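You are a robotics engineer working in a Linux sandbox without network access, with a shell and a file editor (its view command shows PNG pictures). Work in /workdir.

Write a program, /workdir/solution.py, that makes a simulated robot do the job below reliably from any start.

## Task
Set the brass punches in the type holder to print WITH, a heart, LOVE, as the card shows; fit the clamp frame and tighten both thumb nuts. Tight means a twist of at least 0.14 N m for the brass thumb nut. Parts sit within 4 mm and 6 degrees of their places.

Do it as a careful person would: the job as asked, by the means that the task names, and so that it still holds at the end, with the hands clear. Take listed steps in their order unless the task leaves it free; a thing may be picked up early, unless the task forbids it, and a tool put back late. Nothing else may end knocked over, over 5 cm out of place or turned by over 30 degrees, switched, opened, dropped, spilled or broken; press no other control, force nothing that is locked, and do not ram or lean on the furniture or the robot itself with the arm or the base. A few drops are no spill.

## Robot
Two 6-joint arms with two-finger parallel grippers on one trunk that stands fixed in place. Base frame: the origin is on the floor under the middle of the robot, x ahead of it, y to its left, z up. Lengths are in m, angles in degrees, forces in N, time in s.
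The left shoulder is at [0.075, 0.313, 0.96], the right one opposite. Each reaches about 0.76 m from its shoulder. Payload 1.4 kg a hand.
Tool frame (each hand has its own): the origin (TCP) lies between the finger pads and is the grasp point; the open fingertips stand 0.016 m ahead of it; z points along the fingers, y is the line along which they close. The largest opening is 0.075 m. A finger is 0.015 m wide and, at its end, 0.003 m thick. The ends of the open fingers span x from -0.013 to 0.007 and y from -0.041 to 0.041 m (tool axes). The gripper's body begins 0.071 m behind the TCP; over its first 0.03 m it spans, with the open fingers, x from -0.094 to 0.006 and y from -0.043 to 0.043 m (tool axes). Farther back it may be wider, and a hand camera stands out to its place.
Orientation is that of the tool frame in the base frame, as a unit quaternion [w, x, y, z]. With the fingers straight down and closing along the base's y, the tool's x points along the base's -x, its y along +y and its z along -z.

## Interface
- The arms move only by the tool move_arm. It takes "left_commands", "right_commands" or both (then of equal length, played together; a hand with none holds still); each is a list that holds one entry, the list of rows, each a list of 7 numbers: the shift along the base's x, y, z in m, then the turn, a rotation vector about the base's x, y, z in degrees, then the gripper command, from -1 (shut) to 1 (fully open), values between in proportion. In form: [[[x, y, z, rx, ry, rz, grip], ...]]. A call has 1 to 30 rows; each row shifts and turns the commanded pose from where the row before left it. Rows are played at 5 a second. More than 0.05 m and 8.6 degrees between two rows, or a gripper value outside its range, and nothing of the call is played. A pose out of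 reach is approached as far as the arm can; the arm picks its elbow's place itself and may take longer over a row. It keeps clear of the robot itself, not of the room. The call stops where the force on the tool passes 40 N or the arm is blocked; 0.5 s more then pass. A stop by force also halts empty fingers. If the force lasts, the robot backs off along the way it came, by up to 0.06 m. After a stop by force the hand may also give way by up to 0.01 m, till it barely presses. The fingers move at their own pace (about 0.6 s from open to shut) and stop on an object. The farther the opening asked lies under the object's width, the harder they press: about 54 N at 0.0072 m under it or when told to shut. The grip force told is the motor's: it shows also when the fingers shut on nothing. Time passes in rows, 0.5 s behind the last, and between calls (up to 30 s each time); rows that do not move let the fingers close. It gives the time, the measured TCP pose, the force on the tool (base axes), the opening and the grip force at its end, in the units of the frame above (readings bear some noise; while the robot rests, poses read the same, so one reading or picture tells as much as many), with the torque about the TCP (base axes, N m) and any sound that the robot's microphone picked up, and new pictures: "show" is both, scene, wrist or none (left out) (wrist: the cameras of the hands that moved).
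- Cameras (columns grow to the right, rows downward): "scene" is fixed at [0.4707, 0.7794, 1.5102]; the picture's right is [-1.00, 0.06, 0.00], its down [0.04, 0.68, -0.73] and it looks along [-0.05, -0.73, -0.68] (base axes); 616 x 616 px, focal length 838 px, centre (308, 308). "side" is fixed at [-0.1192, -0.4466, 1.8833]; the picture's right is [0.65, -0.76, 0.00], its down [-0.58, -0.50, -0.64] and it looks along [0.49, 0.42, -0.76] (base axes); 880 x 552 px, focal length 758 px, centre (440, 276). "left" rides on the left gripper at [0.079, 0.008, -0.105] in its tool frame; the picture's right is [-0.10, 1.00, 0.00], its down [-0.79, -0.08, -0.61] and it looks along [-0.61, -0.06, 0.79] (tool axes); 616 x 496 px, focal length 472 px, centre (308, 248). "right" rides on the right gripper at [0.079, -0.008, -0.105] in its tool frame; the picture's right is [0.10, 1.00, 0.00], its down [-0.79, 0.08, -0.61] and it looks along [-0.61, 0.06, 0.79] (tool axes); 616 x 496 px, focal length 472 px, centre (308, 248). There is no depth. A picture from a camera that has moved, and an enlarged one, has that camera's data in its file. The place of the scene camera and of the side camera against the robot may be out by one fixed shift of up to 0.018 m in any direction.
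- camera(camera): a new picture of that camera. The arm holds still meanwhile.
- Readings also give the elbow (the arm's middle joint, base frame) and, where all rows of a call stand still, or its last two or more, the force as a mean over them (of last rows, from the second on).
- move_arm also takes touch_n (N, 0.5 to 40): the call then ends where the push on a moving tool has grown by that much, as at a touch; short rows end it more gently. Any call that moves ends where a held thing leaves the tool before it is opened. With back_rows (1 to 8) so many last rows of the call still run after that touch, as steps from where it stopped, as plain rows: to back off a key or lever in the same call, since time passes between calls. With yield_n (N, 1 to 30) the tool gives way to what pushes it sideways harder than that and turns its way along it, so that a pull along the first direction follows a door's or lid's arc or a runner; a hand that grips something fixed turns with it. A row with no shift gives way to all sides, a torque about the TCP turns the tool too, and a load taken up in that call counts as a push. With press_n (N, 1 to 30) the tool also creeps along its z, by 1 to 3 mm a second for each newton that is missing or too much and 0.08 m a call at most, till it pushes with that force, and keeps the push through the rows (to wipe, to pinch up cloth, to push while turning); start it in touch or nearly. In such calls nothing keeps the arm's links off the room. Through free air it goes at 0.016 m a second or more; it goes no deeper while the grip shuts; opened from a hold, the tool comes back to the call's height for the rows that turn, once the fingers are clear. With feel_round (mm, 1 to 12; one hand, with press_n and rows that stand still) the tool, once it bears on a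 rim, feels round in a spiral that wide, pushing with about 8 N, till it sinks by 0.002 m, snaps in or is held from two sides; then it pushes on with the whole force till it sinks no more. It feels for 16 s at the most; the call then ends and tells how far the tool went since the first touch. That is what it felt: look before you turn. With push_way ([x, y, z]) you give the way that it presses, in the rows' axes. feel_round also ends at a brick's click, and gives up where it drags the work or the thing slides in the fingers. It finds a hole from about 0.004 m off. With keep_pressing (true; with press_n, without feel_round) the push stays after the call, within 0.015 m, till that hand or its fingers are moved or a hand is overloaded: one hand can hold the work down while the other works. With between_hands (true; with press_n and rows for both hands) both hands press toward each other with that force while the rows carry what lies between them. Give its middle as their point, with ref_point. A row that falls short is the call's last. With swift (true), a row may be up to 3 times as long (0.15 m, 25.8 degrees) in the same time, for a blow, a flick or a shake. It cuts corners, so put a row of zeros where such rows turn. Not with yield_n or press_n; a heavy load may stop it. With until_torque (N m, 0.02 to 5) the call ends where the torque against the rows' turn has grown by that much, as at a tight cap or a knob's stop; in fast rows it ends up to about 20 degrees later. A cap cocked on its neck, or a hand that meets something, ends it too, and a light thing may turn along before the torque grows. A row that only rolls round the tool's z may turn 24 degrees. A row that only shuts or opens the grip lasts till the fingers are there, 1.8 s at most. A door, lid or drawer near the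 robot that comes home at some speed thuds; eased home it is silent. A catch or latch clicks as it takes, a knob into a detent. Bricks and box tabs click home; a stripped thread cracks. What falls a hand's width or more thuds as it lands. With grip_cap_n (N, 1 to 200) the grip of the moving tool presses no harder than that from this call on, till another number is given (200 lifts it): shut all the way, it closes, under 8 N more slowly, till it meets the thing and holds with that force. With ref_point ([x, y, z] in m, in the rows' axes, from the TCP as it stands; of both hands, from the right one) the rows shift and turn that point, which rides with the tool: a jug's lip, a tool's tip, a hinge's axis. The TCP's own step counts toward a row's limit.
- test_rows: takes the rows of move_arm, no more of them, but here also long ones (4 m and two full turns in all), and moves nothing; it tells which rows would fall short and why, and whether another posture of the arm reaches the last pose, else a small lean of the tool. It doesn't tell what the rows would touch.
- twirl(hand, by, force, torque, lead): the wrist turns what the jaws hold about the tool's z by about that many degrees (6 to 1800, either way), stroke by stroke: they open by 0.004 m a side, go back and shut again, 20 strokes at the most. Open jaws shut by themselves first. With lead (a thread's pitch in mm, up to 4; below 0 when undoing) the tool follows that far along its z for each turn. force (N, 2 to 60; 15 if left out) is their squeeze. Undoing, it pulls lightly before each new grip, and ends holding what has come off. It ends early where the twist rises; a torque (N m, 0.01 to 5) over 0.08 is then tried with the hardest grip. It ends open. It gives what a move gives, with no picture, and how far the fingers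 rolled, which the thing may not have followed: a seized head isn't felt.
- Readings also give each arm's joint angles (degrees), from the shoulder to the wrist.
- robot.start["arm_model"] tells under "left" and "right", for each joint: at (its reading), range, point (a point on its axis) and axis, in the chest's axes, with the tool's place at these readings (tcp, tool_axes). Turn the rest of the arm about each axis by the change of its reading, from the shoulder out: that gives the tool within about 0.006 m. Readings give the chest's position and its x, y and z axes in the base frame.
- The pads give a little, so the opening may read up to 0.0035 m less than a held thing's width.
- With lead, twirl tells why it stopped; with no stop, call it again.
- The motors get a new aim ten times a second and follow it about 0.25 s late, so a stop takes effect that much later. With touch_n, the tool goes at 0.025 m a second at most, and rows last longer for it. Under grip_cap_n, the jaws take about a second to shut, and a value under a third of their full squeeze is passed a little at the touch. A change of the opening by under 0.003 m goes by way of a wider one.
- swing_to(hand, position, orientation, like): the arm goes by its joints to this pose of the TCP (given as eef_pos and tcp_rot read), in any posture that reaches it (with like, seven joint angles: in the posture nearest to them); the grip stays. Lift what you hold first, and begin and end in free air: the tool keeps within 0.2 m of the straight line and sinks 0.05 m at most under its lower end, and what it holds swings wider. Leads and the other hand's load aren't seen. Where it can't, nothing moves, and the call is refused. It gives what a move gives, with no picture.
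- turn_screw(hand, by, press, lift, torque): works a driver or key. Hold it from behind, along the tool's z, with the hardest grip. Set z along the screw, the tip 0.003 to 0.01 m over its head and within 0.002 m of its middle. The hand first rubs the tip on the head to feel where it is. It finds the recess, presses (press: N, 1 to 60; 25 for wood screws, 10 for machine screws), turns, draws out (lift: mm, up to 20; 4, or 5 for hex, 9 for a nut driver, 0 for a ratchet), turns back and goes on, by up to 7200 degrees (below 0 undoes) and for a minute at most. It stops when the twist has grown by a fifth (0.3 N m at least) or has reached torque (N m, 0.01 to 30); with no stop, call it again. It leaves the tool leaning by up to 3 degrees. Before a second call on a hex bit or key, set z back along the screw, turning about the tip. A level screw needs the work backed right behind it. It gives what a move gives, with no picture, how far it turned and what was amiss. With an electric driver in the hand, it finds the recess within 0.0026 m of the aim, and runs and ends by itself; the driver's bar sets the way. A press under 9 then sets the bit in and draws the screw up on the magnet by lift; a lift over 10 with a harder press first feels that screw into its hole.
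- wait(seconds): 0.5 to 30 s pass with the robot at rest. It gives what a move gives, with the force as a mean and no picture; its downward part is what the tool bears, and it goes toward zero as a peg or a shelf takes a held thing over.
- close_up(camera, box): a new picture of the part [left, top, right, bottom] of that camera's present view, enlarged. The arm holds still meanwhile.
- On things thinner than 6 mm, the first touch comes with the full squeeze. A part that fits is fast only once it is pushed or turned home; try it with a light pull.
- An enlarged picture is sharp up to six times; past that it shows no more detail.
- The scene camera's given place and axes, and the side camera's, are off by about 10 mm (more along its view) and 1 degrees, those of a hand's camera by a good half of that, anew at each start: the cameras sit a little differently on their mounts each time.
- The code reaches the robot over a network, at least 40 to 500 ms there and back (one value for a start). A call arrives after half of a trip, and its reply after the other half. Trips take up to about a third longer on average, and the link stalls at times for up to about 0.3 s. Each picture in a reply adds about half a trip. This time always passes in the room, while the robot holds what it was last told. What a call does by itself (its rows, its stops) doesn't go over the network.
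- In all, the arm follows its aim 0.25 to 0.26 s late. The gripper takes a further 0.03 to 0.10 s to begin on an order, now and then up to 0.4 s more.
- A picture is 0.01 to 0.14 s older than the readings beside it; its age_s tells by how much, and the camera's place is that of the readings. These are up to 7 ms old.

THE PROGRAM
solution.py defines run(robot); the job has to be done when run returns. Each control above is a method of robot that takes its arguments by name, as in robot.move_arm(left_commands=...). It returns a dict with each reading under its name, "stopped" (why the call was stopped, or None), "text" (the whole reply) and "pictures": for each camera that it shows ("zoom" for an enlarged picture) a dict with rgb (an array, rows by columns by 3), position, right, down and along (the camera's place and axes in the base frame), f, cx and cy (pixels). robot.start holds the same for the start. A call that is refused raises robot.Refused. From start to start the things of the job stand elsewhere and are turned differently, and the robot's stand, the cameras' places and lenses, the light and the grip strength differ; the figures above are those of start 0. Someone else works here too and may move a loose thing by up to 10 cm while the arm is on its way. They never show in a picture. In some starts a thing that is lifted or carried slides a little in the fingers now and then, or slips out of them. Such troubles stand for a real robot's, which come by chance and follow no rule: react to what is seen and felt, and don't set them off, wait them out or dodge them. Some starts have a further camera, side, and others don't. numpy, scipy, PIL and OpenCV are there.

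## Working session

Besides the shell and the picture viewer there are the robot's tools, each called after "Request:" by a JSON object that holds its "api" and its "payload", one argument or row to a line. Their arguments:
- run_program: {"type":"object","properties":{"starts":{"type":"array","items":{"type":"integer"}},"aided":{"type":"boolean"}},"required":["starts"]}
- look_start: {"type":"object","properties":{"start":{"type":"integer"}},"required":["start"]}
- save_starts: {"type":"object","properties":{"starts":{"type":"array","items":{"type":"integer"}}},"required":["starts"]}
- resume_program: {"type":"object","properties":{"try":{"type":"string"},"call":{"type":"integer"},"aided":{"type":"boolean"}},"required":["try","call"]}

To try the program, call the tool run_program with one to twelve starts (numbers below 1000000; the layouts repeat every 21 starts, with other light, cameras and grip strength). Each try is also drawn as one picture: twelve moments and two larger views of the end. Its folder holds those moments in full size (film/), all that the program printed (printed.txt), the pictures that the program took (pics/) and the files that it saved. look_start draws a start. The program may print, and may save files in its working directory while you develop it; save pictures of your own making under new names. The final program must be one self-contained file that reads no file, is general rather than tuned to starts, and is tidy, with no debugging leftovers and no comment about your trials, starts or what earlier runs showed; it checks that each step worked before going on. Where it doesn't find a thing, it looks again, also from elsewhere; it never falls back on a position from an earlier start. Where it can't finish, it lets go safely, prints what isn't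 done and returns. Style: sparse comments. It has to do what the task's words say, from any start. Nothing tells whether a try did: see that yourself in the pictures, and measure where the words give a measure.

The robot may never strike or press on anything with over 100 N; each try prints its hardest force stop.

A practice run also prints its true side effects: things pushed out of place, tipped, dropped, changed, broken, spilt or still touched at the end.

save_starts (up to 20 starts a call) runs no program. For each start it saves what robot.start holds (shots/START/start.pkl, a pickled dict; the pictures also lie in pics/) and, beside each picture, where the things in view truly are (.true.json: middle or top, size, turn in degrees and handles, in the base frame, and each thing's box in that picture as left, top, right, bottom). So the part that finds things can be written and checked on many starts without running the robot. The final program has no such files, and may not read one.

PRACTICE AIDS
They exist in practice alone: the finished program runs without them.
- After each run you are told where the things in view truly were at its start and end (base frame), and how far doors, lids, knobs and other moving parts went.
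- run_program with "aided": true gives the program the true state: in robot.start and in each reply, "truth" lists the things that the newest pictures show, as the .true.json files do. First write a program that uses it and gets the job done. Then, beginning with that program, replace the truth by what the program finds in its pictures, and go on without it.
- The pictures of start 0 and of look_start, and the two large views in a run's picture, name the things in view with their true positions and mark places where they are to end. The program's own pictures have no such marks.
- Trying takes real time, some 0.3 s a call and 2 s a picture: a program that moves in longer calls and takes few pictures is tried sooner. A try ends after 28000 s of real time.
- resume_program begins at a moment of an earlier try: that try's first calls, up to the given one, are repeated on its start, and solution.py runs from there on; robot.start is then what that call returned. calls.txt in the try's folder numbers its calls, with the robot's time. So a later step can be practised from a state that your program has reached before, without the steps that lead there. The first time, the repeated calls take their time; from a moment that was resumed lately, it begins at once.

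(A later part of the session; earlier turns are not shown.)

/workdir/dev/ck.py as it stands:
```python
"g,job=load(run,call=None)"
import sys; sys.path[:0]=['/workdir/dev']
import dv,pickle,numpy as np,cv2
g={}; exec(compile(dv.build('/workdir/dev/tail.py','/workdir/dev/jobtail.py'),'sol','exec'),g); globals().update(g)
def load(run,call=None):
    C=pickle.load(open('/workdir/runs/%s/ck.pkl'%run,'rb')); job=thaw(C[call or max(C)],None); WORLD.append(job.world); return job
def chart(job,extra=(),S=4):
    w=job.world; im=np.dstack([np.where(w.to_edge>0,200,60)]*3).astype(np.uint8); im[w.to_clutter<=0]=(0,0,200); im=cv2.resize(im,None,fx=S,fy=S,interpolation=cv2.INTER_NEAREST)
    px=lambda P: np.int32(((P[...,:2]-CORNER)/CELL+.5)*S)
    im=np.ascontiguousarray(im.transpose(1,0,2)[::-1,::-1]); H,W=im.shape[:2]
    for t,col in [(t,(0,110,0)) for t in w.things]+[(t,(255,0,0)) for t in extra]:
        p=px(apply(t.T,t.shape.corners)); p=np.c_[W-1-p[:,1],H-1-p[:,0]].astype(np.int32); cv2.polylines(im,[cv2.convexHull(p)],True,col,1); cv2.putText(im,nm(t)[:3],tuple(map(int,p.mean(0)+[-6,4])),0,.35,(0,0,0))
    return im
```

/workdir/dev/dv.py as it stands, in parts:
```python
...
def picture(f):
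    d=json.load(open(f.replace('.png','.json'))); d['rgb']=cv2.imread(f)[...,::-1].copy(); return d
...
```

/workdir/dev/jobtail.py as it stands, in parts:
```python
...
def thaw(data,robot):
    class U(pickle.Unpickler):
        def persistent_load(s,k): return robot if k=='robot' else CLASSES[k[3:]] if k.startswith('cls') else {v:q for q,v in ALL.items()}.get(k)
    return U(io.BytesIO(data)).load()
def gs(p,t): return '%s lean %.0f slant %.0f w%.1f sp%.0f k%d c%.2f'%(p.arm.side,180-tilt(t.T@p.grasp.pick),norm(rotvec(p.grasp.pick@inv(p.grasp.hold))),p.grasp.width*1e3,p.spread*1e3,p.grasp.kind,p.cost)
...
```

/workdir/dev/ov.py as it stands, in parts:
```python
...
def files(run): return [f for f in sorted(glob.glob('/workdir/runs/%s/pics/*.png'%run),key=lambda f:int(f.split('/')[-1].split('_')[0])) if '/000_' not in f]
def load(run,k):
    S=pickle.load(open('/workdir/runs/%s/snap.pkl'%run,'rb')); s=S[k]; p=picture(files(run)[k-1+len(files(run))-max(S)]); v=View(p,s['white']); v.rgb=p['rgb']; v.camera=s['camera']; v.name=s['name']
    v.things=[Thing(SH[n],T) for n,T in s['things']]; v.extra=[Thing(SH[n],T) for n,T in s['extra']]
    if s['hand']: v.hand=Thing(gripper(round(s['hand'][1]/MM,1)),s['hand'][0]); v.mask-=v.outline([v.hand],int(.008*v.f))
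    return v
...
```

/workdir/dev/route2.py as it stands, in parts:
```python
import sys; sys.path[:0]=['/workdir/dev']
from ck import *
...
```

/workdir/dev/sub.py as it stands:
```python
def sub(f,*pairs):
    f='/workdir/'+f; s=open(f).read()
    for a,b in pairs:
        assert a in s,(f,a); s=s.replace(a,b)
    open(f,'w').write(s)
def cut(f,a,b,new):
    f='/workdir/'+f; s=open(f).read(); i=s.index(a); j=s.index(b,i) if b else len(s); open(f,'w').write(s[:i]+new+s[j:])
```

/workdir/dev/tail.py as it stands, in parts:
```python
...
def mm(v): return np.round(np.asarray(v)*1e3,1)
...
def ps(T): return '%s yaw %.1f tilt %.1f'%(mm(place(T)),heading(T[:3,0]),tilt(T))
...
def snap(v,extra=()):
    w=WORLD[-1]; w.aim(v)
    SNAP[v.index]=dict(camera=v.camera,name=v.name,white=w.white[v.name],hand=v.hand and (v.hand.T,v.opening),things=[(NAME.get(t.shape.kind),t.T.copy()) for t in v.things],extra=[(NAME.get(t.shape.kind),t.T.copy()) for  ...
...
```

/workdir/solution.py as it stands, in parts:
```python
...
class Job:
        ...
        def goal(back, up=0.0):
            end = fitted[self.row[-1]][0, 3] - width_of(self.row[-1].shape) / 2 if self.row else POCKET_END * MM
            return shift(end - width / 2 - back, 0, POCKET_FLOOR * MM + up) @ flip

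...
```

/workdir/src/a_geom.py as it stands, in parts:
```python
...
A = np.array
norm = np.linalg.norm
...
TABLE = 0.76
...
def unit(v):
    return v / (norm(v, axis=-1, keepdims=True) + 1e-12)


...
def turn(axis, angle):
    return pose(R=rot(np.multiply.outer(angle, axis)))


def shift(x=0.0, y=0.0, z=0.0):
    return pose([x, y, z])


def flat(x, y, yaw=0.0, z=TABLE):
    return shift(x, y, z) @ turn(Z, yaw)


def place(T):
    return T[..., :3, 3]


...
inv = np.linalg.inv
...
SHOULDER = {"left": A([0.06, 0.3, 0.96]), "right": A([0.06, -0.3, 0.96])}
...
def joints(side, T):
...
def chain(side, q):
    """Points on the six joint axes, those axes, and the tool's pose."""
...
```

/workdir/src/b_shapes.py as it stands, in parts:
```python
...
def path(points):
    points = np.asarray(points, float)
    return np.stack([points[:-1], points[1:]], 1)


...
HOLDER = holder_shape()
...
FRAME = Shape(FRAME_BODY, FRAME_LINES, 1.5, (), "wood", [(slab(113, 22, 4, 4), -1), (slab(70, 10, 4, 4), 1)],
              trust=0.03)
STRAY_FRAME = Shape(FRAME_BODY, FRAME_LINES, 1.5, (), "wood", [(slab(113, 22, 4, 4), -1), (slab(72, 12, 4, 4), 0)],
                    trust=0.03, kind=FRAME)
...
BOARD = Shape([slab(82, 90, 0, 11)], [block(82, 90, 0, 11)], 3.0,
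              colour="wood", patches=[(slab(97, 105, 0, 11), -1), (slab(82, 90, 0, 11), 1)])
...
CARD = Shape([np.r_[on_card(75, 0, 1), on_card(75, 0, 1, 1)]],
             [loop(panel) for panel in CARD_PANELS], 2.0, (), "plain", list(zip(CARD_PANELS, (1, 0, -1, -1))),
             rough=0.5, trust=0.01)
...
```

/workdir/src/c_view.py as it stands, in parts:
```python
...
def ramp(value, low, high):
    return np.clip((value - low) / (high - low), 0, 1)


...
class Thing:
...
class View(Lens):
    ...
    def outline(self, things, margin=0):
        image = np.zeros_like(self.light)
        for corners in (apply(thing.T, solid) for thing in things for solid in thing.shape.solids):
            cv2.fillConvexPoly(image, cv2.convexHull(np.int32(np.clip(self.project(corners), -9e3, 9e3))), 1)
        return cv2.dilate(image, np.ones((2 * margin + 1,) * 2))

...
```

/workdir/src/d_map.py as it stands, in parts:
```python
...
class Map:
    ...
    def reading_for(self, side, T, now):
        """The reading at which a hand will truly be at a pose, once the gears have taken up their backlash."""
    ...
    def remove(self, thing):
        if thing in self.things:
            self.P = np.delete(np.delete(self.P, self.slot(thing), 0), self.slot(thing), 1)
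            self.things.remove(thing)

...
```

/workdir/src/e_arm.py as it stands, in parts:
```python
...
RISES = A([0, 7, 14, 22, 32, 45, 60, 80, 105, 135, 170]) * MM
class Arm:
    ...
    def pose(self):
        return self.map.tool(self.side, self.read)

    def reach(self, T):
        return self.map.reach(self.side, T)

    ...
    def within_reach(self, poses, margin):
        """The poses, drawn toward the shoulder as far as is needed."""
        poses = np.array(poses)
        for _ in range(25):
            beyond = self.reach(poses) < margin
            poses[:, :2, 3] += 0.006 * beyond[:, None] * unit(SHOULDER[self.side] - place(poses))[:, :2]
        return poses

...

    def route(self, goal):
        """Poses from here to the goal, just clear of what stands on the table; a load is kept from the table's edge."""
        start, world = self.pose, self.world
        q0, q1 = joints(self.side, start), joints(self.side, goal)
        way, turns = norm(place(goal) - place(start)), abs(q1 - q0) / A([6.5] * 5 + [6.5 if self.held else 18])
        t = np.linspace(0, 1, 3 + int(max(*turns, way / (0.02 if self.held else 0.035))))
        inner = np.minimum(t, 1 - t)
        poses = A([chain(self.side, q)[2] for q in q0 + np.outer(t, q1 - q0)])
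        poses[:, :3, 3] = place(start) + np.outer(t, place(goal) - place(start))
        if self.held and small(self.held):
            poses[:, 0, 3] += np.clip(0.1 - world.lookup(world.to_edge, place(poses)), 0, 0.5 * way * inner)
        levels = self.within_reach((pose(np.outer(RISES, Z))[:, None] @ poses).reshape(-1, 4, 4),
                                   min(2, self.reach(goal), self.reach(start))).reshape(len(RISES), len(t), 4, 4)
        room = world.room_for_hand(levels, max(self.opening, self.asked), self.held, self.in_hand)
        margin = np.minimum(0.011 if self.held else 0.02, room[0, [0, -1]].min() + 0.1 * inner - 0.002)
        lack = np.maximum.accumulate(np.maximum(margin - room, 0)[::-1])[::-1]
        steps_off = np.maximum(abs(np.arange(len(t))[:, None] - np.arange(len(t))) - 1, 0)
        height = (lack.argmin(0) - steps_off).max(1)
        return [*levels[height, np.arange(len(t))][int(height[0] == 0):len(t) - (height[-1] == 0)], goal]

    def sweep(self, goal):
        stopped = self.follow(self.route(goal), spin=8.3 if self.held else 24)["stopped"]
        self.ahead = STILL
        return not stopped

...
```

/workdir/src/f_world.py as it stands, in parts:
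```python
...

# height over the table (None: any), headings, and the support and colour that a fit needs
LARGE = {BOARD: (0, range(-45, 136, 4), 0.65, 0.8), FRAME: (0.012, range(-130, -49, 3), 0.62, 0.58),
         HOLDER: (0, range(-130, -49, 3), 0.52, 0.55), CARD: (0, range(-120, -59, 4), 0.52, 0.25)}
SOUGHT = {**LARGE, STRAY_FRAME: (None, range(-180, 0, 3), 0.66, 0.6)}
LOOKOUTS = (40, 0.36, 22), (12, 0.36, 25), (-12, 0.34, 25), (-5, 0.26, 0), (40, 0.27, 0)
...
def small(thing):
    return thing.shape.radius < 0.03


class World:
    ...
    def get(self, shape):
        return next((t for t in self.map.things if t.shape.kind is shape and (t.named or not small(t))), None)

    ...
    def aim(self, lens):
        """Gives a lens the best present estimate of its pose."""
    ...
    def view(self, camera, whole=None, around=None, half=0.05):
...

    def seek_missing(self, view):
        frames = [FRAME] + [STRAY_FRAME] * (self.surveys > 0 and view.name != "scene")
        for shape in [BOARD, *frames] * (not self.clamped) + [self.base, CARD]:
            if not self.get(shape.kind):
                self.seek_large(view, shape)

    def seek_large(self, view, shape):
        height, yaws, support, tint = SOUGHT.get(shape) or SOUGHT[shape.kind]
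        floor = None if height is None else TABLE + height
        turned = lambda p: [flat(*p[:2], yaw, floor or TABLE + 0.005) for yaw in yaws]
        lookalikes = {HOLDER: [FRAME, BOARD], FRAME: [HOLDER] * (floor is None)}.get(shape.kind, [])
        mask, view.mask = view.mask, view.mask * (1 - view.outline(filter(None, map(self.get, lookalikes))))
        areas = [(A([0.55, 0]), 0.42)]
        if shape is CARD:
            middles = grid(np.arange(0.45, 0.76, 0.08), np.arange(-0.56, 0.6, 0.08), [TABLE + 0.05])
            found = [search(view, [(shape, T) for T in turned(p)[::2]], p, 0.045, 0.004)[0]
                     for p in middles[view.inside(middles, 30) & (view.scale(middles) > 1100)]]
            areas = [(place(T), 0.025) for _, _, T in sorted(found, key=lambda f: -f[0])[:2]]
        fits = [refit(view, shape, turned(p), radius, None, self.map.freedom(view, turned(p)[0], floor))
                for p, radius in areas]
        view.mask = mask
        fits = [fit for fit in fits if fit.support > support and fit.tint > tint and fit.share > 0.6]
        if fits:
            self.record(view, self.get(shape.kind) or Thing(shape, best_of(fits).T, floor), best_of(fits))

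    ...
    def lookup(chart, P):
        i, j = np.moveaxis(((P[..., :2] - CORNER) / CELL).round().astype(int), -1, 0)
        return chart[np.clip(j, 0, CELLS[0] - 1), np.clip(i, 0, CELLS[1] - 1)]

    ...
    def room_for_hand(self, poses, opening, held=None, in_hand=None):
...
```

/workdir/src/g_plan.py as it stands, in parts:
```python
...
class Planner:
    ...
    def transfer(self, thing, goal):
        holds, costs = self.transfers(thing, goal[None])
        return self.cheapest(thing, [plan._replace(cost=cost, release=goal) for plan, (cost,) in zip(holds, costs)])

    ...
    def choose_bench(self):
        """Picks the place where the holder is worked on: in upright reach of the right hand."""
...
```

View /workdir/v/m.png

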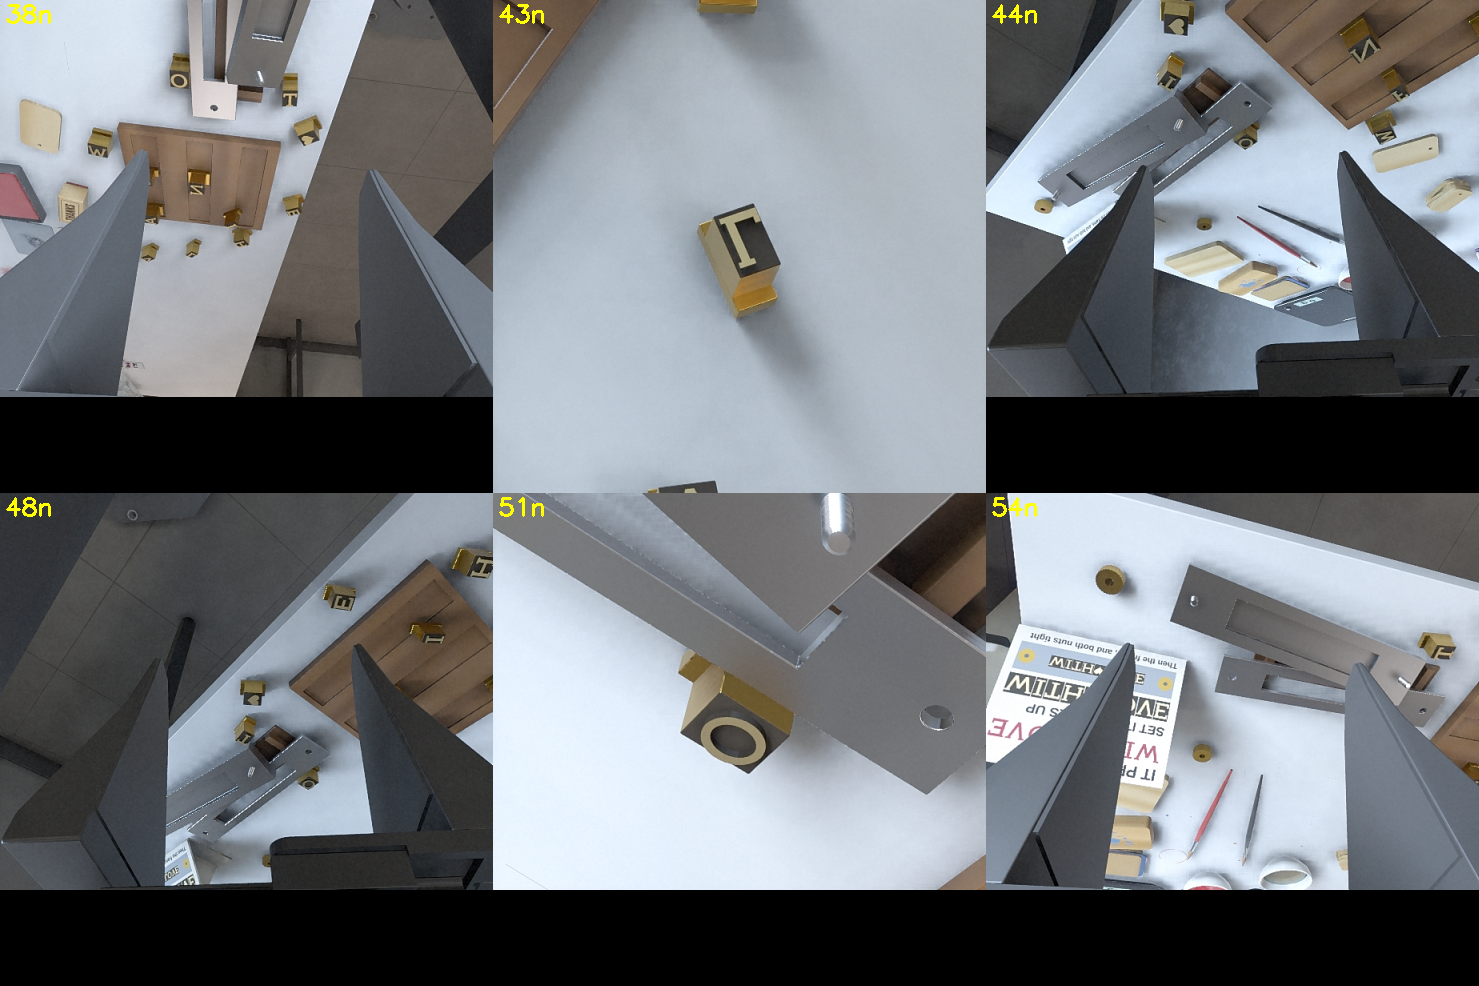

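```bash
cd /workdir && cat > /tmp/e3.py <<'E'
import sys; sys.path[:0]=['/workdir/dev']
from sub import sub,cut
B,H,E,F,G='src/b_shapes.py','src/h_job.py','src/e_arm.py','src/f_world.py','src/g_plan.py'
cut(E,'    def route(self, goal):','    def sweep(','''    def raised(self, poses):
        """The poses of a way, lifted just clear of what stands on the table."""
        count, k = len(poses), np.arange(len(poses))
        levels = self.within_reach(pose(np.outer(RISES, Z))[:, None] @ poses, min(2, *self.reach(poses[[0, -1]])))
        room = self.world.room_for_hand(levels, max(self.opening, self.asked), self.held, self.in_hand)
        near_ends = room[0, [0, -1]].min() + 0.1 * np.minimum(k, k[::-1]) / count - 0.002
        lack = np.maximum(np.minimum(0.011 if self.held else 0.02, near_ends) - room, 0)
        needed = np.maximum.accumulate(lack[::-1])[::-1].argmin(0)
        level = (needed - np.maximum(abs(k[:, None] - k) - 1, 0)).max(1)
        return np.r_[levels[level, k][int(level[0] == 0):count - (level[-1] == 0)], poses[-1:]]

    def hazard(self, poses):
        """How ill a load would fare along a way, were it to slip: it should be low and far from the table's edge."""
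        world, P = self.world, place(poses @ self.in_hand)
        height = np.maximum(P[:, 2] - TABLE, 0.02)
        bounce = np.exp(-world.lookup(world.to_edge, P) / (height if small(self.held) else 0.02))
        return (10 * height + 3 * bounce + ramp(world.lookup(world.to_clutter, P), 0.04, 0.01)).mean()

    def route(self, goal):
        start = self.pose
        q0, q1, line = joints(self.side, start), joints(self.side, goal), place(goal) - place(start)
        turns = abs(q1 - q0) / A([6.5] * 5 + [6.5 if self.held else 18])
        t = np.linspace(0, 1, 3 + int(max(*turns, norm(line) / (0.019 if self.held else 0.035))))[:, None]
        poses = pose(place(start) + t * line, [chain(self.side, q)[2][:3, :3] for q in q0 + t * (q1 - q0)])
        poses[-1] = goal
        if not self.held or norm(line) < 0.08:
            return self.raised(poses)
        bulge = np.minimum(np.minimum(t, 1 - t), 0.1 / norm(line)) * np.cross(Z, line)
        ways = [(bend, self.raised(pose(bend * bulge) @ poses)) for bend in (0, 0.33, -0.33, 0.66, -0.66, 1, -1)]
        return min(ways, key=lambda way: self.hazard(way[1]) + 0.15 * abs(way[0]))[1]

''')
sub(E,('''            poses[:, :2, 3] += 0.006 * beyond[:, None] * unit(SHOULDER[self.side] - place(poses))[:, :2]
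''','''            poses[beyond, :2, 3] += 0.006 * unit(SHOULDER[self.side] - place(poses[beyond]))[:, :2]
            if not beyond.any():
                break
'''))
cut(F,'    def seek_missing(','        lookalikes =','''    def seek_missing(self, view):
        for shape in [BOARD, FRAME] * (not self.clamped) + [self.base, CARD]:
            if not self.get(shape.kind):
                self.seek_large(view, shape)
        for shape in [HOLDER] * (self.base is HOLDER) + [STRAY_FRAME] * (not self.clamped):
            if self.surveys and view.name != "scene" and not self.get(shape.kind):
                self.seek_large(view, shape, astray=True)

    def seek_large(self, view, shape, astray=False):
        height, yaws, support, tint = ASTRAY[shape] if astray else LARGE[shape.kind]
        floor = None if astray else TABLE + height
        turned = lambda p: [flat(*p[:2], yaw, TABLE + height) @ turn(X, roll)
                            for yaw in yaws for roll in ((0, -14, 14) if astray else (0,))]
''')
sub(F,('''SOUGHT = {**LARGE, STRAY_FRAME: (None, range(-180, 0, 3), 0.66, 0.6)}''','''ASTRAY = {STRAY_FRAME: (0.005, range(-180, 0, 3), 0.66, 0.6), HOLDER: (0.008, range(-130, -49, 3), 0.62, 0.55)}'''),
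('# height over the table (None: any), headings','# height over the table, headings'),
('FRAME: [HOLDER] * (floor is None)}','FRAME: [HOLDER] * astray}'))
E
python /tmp/e3.py && python dev/route2.py | cut -c1-60 && python dev/route.py 031_start23 031_start25 032_start21 032_start38 && cat > dev/astray.py <<'E'
import sys; sys.path[:0]=['/workdir/dev']
import ov,ck,time
from ck import *
run=sys.argv[1]; call=int(sys.argv[2]); shape={'holder':HOLDER,'frame':STRAY_FRAME}[sys.argv[3]]; ims=[]
S=pickle.load(open('/workdir/runs/%s/snap.pkl'%run,'rb'))
for k in map(int,sys.argv[4:]):
    if S[k]['name']=='scene': continue
    job=load(run,call); w=job.world; fs=ov.files(run); p=ov.picture(fs[k-1+len(fs)-max(S)])
    if p['f']>600: continue
    v=View(p,S[k]['white']); v.rgb=p['rgb']; v.name=S[k]['name']; v.given=v.camera; v.opening=S[k]['hand'][1]; v.mask-=v.outline([w.aim(v).hand],int(.008*v.f)); w.aim(v)
    for t in [t for t in w.map.things if t.shape.kind in (shape.kind,FRAME)]: w.map.remove(t)
    w.aim(v); t=time.time(); w.seek_large(v,shape,True); f=w.last_fit; h=w.get(shape.kind)
    print(k,v.name,bool(h),ps(f.T),mm(f.middle),'sup %.2f tint %.2f share %.2f cpu %.1f'%(f.support,f.tint,f.share,time.time()-t),flush=True)
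E
python dev/astray.py 032_start1026 75 holder 38 44 45 46 47 48 49 50 52 53 54 55 56 62 63 64 65 66 67 68 69 70 71 72 73 74
```

```text
031_start23  holder n15 max 135 mean  70 dist 240 frame n12 
031_start25  holder n14 max  40 mean  36 dist 217 frame n11 
031_start27  holder n11 max  41 mean  34 dist 149 frame n6 m
031_start30  holder n12 max  41 mean  35 dist 185 frame n10 
031_start33  holder n13 max  41 mean  38 dist 203 frame n9 m
031_start37  holder n12 max  42 mean  39 dist 199 frame n9 m
032_start1022  holder n11 max  35 mean  32 dist 152
032_start1023  holder n15 max  49 mean  37 dist 245
032_start1026  holder n13 max  41 mean  38 dist 190
032_start21  holder n16 max  64 mean  47 dist 261 frame n11 
032_start24  holder n14 max 135 mean  74 dist 231 frame n10 
032_start26  holder n15 max  47 mean  40 dist 233 frame n12 
032_start28  holder n13 max  86 mean  53 dist 186 frame n9 m
032_start29  holder n10 max  35 mean  32 dist 150 frame n5 m
032_start31  holder n11 max  35 mean  32 dist 146 frame n6 m
032_start32  holder n14 max  39 mean  35 dist 209 frame n9 m
032_start34  holder n11 max  41 mean  35 dist 152 frame n6 m
032_start38  holder n13 max 134 mean  69 dist 217 frame n9 m
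031_start23 15 old [61.1 71.5 95.9 78.  17.1] new [ 39.   47.9 122.8  22.1  17.1] cpu 0.77
031_start25 17 old [53.3 61.9 78.4 95.5 16.1] new [ 36.2  44.4 108.   27.1  16.8] cpu 0.81
032_start21 14 old [51.6 60.6 68.2 95.3 15.1] new [36.5 44.6 95.9 32.  15.9] cpu 0.70
032_start38 15 old [ 61.5  73.8  70.8 115.5  13.5] new [ 38.6  48.3 102.4  32.4  15.7] cpu 0.86
38 right False [138.8  90.7 777.3] yaw -72.1 tilt 14.0 [135.4  89.5 791.6] sup 0.06 tint 0.61 share 0.60 cpu 1.3
44 left True [ 408.4 -187.2  764.3] yaw -99.4 tilt 13.4 [ 405.1 -186.8  778.6] sup 0.64 tint 0.66 share 0.97 cpu 1.5
45 left False [799.4 107.6 767.9] yaw -87.9 tilt 13.3 [796.  107.8 782.2] sup 0.33 tint 0.54 share 0.64 cpu 1.4
46 left False [825.9 110.3 759.5] yaw -81.9 tilt 13.7 [822.4 109.8 773.9] sup 0.43 tint 0.74 share 0.23 cpu 1.4
47 left False [298.9 178.7 778. ] yaw -90.4 tilt 13.9 [295.3 178.8 792.3] sup 0.54 tint 0.52 share 0.63 cpu 1.4
48 left False [ 460.7 -101.3  758.3] yaw -89.1 tilt 0.7 [ 460.9 -101.3  773.1] sup 0.31 tint 0.56 share 0.76 cpu 1.3
49 right False [727.7 214.  760.9] yaw -95.1 tilt 0.6 [727.6 213.9 775.7] sup 0.29 tint 0.54 share 1.00 cpu 1.3
52 right False [ 882.8 -330.5  775.5] yaw -94.4 tilt 0.8 [ 882.6 -330.5  790.3] sup 0.38 tint 0.54 share 0.71 cpu 1.3
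53 right False [ 542.9 -319.2  760.8] yaw -103.0 tilt 14.0 [ 539.4 -318.4  775.1] sup 0.00 tint 0.00 share 0.00 cpu 1.3
54 right True [ 417.3 -183.   768.2] yaw -98.2 tilt 20.3 [ 412.2 -182.8  782.1] sup 0.86 tint 0.65 share 0.91 cpu 1.4
55 right False [ 416.6 -178.8  765.4] yaw -99.0 tilt 16.0 [ 412.6 -178.5  779.6] sup 0.69 tint 0.53 share 0.92 cpu 1.5
62 left False [ 411.5 -183.2  765. ] yaw -101.4 tilt 15.0 [ 407.8 -182.3  779.2] sup 0.60 tint 0.49 share 0.86 cpu 1.4
63 left False [ 465.3 -102.1  760.3] yaw -94.2 tilt 14.2 [ 461.7 -101.8  774.6] sup 0.23 tint 0.76 share 0.71 cpu 1.3
64 left False [710.9 231.  769. ] yaw -98.7 tilt 14.8 [707.2 231.6 783.3] sup 0.35 tint 0.52 share 0.80 cpu 1.3
65 left False [301.3 241.  778.3] yaw -90.2 tilt 0.1 [301.3 241.  793.1] sup 0.29 tint 0.59 share 0.61 cpu 1.4
66 left False [ 459.9 -101.6  759. ] yaw -91.2 tilt 0.2 [ 459.9 -101.7  773.8] sup 0.31 tint 0.60 share 0.83 cpu 1.4
67 right False [727.4 221.2 760.3] yaw -90.9 tilt 14.3 [723.8 221.3 774.6] sup 0.33 tint 0.52 share 0.72 cpu 1.3
70 right False [ 463.5 -129.9  757.7] yaw -88.3 tilt 1.3 [ 463.2 -130.   772.4] sup 0.61 tint 0.66 share 0.58 cpu 1.3
71 right False [ 889.7 -280.7  775.8] yaw -88.0 tilt 13.4 [ 893.  -280.5  790.2] sup 0.44 tint 0.58 share 0.63 cpu 1.3
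72 right False [ 417.8 -182.4  765. ] yaw -98.6 tilt 16.5 [ 413.7 -182.1  779.1] sup 0.87 tint 0.73 share 0.60 cpu 1.3
73 right False [ 307.1 -124.6  757.9] yaw -90.3 tilt 0.5 [ 307.2 -124.6  772.6] sup 0.31 tint 0.61 share 0.90 cpu 1.4
```

```bash
cd /workdir && sed -i 's/HOLDER: (0.008, range(-130, -49, 3), 0.62, 0.55)/HOLDER: (0.008, range(-130, -49, 3), 0.7, 0.55)/' src/f_world.py && cat > dev/route3.py <<'E'
import sys; sys.path[:0]=['/workdir/dev']
from ck import *
ims=[]
for run in sys.argv[1:]:
    L=open('/workdir/runs/%s/trace.txt'%run).read().split('\n'); C=pickle.load(open('/workdir/runs/%s/ck.pkl'%run,'rb'))
    i=next((i for i,l in enumerate(L) if ' TAKE holder' in l),None)
    c=int([l for l in L[:i] if ' CK ' in l][-1].split()[-1]); job=thaw(C[c],None); w=job.world; P=job.planner
    if not P.bench: P.choose_bench()
    th=w.holder; goal=P.bench.T; plan=P.transfer(th,goal); arm=plan.arm; T0=shift(z=.024)@th.T@plan.grasp.pick
    arm.read=w.map.reading_for(arm.side,T0,T0); w.map.remove(th); arm.held=th; arm.in_hand=inv(plan.grasp.hold); arm.asked=0; arm.opening=plan.grasp.width
    R=A(arm.route(shift(z=.035)@goal@plan.grasp.hold)); print(run,gs(plan,th),mm((R@arm.in_hand)[:,2,3]-TABLE).round())
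    ims.append(chart(job,[Thing(HOLDER,T@arm.in_hand) for T in R[::2]],3)[:,200:])
cv2.imwrite('v/m.png',np.hstack([i[60:,100:] for i in ims]))
E
python dev/route3.py 031_start23 032_start24 032_start38
```

```text
031_start23 right lean 15 slant 15 w10.5 sp22 k108 c0.63 [134. 134. 135. 110.  91.  76.  64.  54.  46.  40.  33.  34.  34.  34.  35.]
032_start24 right lean 20 slant 20 w10.5 sp22 k108 c0.71 [134. 134. 135. 110.  90.  76.  63.  54.  46.  40.  40.  41.  41.  35.]
032_start38 right lean 15 slant 15 w10.5 sp22 k102 c0.71 [133. 134. 109.  90.  75.  63.  54.  46.  40.  40.  41.  41.  35.]
```

View /workdir/v/m.png

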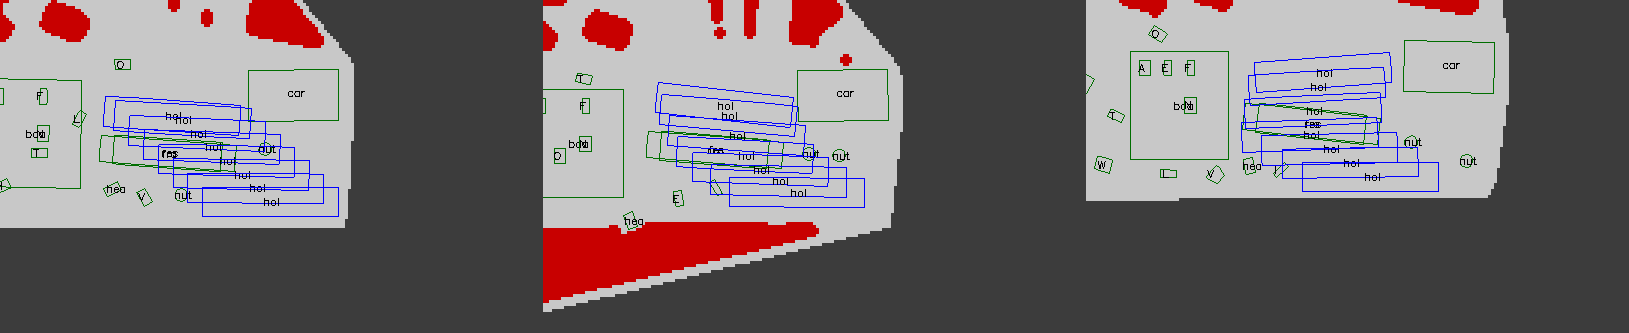

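```bash
cd /workdir && cat > /tmp/e4.py <<'E'
import sys; sys.path[:0]=['/workdir/dev']
from sub import sub,cut
B,H,E,F,G='src/b_shapes.py','src/h_job.py','src/e_arm.py','src/f_world.py','src/g_plan.py'
sub(E,('''        needed = np.maximum.accumulate(lack[::-1])[::-1].argmin(0)
''','''        needed = (lack + 0.02 * RISES[:, None]).argmin(0)
'''),
('''        bounce = np.exp(-world.lookup(world.to_edge, P) / (height if small(self.held) else 0.02))
        return (10 * height + 3 * bounce + ramp(world.lookup(world.to_clutter, P), 0.04, 0.01)).mean()
''','''        bare = world.lookup(np.minimum(world.to_edge, world.to_clutter), P)
        return (10 * height + 3 * np.exp(-bare / (height if small(self.held) else 0.02))).mean()
'''))
E
python /tmp/e4.py; python dev/route2.py | cut -c1-50 | awk '{printf "%s:%s ", $1,$5}'; echo; grep "TAKE\|took\|go False" runs/032_start26/trace.txt | cut -c1-175 | grep -B3 -A1 "NOT TAKEN" | head -60
```

```text
031_start23:110 031_start25:40 031_start27:41 031_start30:40 031_start33:40 031_start37:42 032_start1022:35 032_start1023:49 032_start1026:41 032_start21:64 032_start24:135 032_start26:47 032_start28:86 032_start29:35 032_start31:35 032_start32:39 032_start34:42 032_start38:41 
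 60 p40     94 TAKE holder [ 652.4 -121.5  760.1] yaw -102.7 tilt 0.0 right lean 30 slant 30 w10.5 sp22 k108 c0.96 -> [ 476. -296.  760.] yaw -84.0 tilt 0.0
 67 p41    107   NOT TAKEN op 22.00
 67 p41    107 TAKE holder [ 650.  -120.1  760. ] yaw -103.1 tilt 0.0 right lean 15 slant 15 w10.5 sp22 k102 c0.99 -> [ 476. -296.  760.] yaw -84.0 tilt 0.0
 74 p42    120   took op 11.00
 81 p43    138     go False n 1 err [10.6  3.5 -0.4] 2.5 F [ 6.  0. -0.] 
 82 p44    138 TAKE W [563.4 213.7 760. ] yaw -96.2 tilt 0.2 left lean 12 slant 0 w21.5 sp34 k90012 c0.74 -> [459.  49. 760.] yaw -30.0 tilt 0.0
 88 p47    148   NOT TAKEN op 33.70
 88 p47    148 TAKE E? [486.2  95.4 766.5] yaw 50.1 tilt 90.2 right lean 42 slant 0 w18.0 sp30 k179952 c0.95 -> [ 558.  -380.   761.8] yaw 75.0 tilt 16.0
 92 p49    156   NOT TAKEN op 30.40
100 p54    168 TAKE W [542.1 301.2 760. ] yaw -97.9 tilt 0.1 left lean 6 slant 0 w21.5 sp34 k90006 c0.46 -> [448. -17. 760.] yaw 150.0 tilt 0.0
--
115 p57    194 TAKE W [448.4 -18.2 760. ] yaw 150.3 tilt 0.1 right lean 0 slant 0 w18.0 sp30 k-1 c0.00 
123 p58    210   took op 17.20
139 p61    235 TAKE I [699.3 160.  760. ] yaw 38.9 tilt 0.0 left lean 48 slant 12 w9.0 sp25 k270048 c3.41 -> [525. 302. 760.] yaw 120.0 tilt 0.0
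145 p64    251   NOT TAKEN op 25.10
145 p64    251 TAKE I [698.5 159.5 759.9] yaw 38.8 tilt 0.0 left lean 48 slant 12 w9.0 sp25 k270048 c3.73 -> [536. 225. 760.] yaw 75.0 tilt 0.0
150 p67    260   NOT TAKEN op 25.10
150 p67    260 TAKE I [699.2 158.8 759.9] yaw 38.6 tilt 0.0 left lean 42 slant 24 w9.0 sp28 k270042 c2.04 -> [459. -50. 760.] yaw 75.0 tilt 0.0
154 p68    265     go False n 1 err [-4.8  0.3 -8.1] 1.8 F [13. -2. -3.] 
155 p68    267     go False n 1 err [ 8.  -3.5  5.8] 1.9 F [-12.   1.   2.] 
155 p68    267   NOT TAKEN op 27.90
155 p68    267 TAKE I [699.8 158.7 760. ] yaw 38.9 tilt 0.0 left lean 48 slant 12 w9.0 sp25 k270048 c2.35 -> [459. -50. 760.] yaw 75.0 tilt 0.0
157 p69    269   NOT TAKEN op 25.10
157 p69    269 TAKE I [706.1 155.5 760.1] yaw 45.7 tilt 0.2 left lean 48 slant 12 w9.0 sp25 k270048 c2.47 -> [459. -17. 760.] yaw 105.0 tilt 0.0
162 p72    279   NOT TAKEN op 25.10
162 p72    279 TAKE I [702.1 157.6 760. ] yaw 39.3 tilt 0.1 left lean 42 slant 24 w9.0 sp28 k270042 c2.83 -> [448. -28. 760.] yaw 75.0 tilt 0.0
166 p73    284     go False n 1 err [ -5.5   1.5 -10.9] 1.7 F [13. -2. -3.] 
167 p73    286   NOT TAKEN op 27.90
167 p73    286 TAKE I [701.8 158.5 760. ] yaw 39.1 tilt 0.1 left lean 48 slant 12 w9.0 sp25 k270048 c2.98 -> [448. -28. 760.] yaw 75.0 tilt 0.0
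172 p76    296   NOT TAKEN op 24.90
172 p76    296 TAKE I [700.7 157.7 760. ] yaw 38.6 tilt 0.0 left lean 42 slant 24 w9.0 sp28 k270042 c3.31 -> [448. -28. 760.] yaw 75.0 tilt 0.0
176 p77    301     go False n 1 err [ -6.3   1.  -12. ] 2.2 F [13. -2. -4.] 
177 p77    303     go False n 1 err [ 7.8 -3.5  5.2] 2.6 F [-10.   1.   0.] 
177 p77    303   NOT TAKEN op 27.90
177 p77    303 TAKE I [701.2 158.  760. ] yaw 38.9 tilt 0.0 left lean 48 slant 12 w9.0 sp25 k270048 c3.39 -> [448. -28. 760.] yaw 75.0 tilt 0.0
179 p78    304   NOT TAKEN op 24.90
179 p78    304 TAKE I [705.8 156.8 760.1] yaw 46.6 tilt 0.2 left lean 48 slant 0 w9.0 sp21 k270048 c3.36 -> [459.   5. 760.] yaw 105.0 tilt 0.0
181 p79    307   NOT TAKEN op 20.90
181 p79    307 TAKE I [702.7 158.5 759.8] yaw 42.4 tilt 0.2 left lean 48 slant 12 w9.0 sp25 k270048 c3.36 -> [470. -17. 760.] yaw 105.0 tilt 0.0
186 p82    317   NOT TAKEN op 24.90
186 p82    317 TAKE I [701.8 158.2 759.9] yaw 39.0 tilt 0.2 left lean 42 slant 24 w9.0 sp28 k270042 c3.68 -> [459. -50. 760.] yaw 75.0 tilt 0.0
190 p83    322     go False n 1 err [-4.9  1.5 -6.7] 1.4 F [13. -1. -3.] 
191 p83    324     go False n 1 err [ 7.  -2.8  5.2] 2.2 F [-12.   0.   2.] 
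191 p83    324   NOT TAKEN op 27.90
191 p83    324 TAKE I [701.7 158.4 760. ] yaw 39.0 tilt 0.1 left lean 48 slant 12 w9.0 sp25 k270048 c3.68 -> [459. -50. 760.] yaw 75.0 tilt 0.0
193 p84    325   NOT TAKEN op 24.90
193 p84    325 TAKE I [701.4 157.8 760. ] yaw 45.8 tilt 0.1 left lean 48 slant 0 w9.0 sp21 k270048 c3.50 -> [459. -50. 760.] yaw 75.0 tilt 0.0
197 p85    331     go False n 1 err [ -6.1   1.2 -11.5] 1.7 F [ 8. -1. -4.] 
198 p85    332   NOT TAKEN op 20.90
198 p85    332 TAKE I [702.3 158.  760. ] yaw 44.5 tilt 0.1 left lean 42 slant 24 w9.0 sp28 k270042 c4.12 -> [459. -50. 760.] yaw 75.0 tilt 0.0
```

```bash
cd /workdir && ls && wc -l src/*.py
```

```text
bak
bk.sh
dev
mk.sh
mont.py
pics
runs
shots
solution.py
src
start0
tools_list.py
v
   127 src/a_geom.py
   215 src/b_shapes.py
   312 src/c_view.py
   137 src/d_map.py
   150 src/e_arm.py
   320 src/f_world.py
   266 src/g_plan.py
   480 src/h_job.py
  2007 total
```

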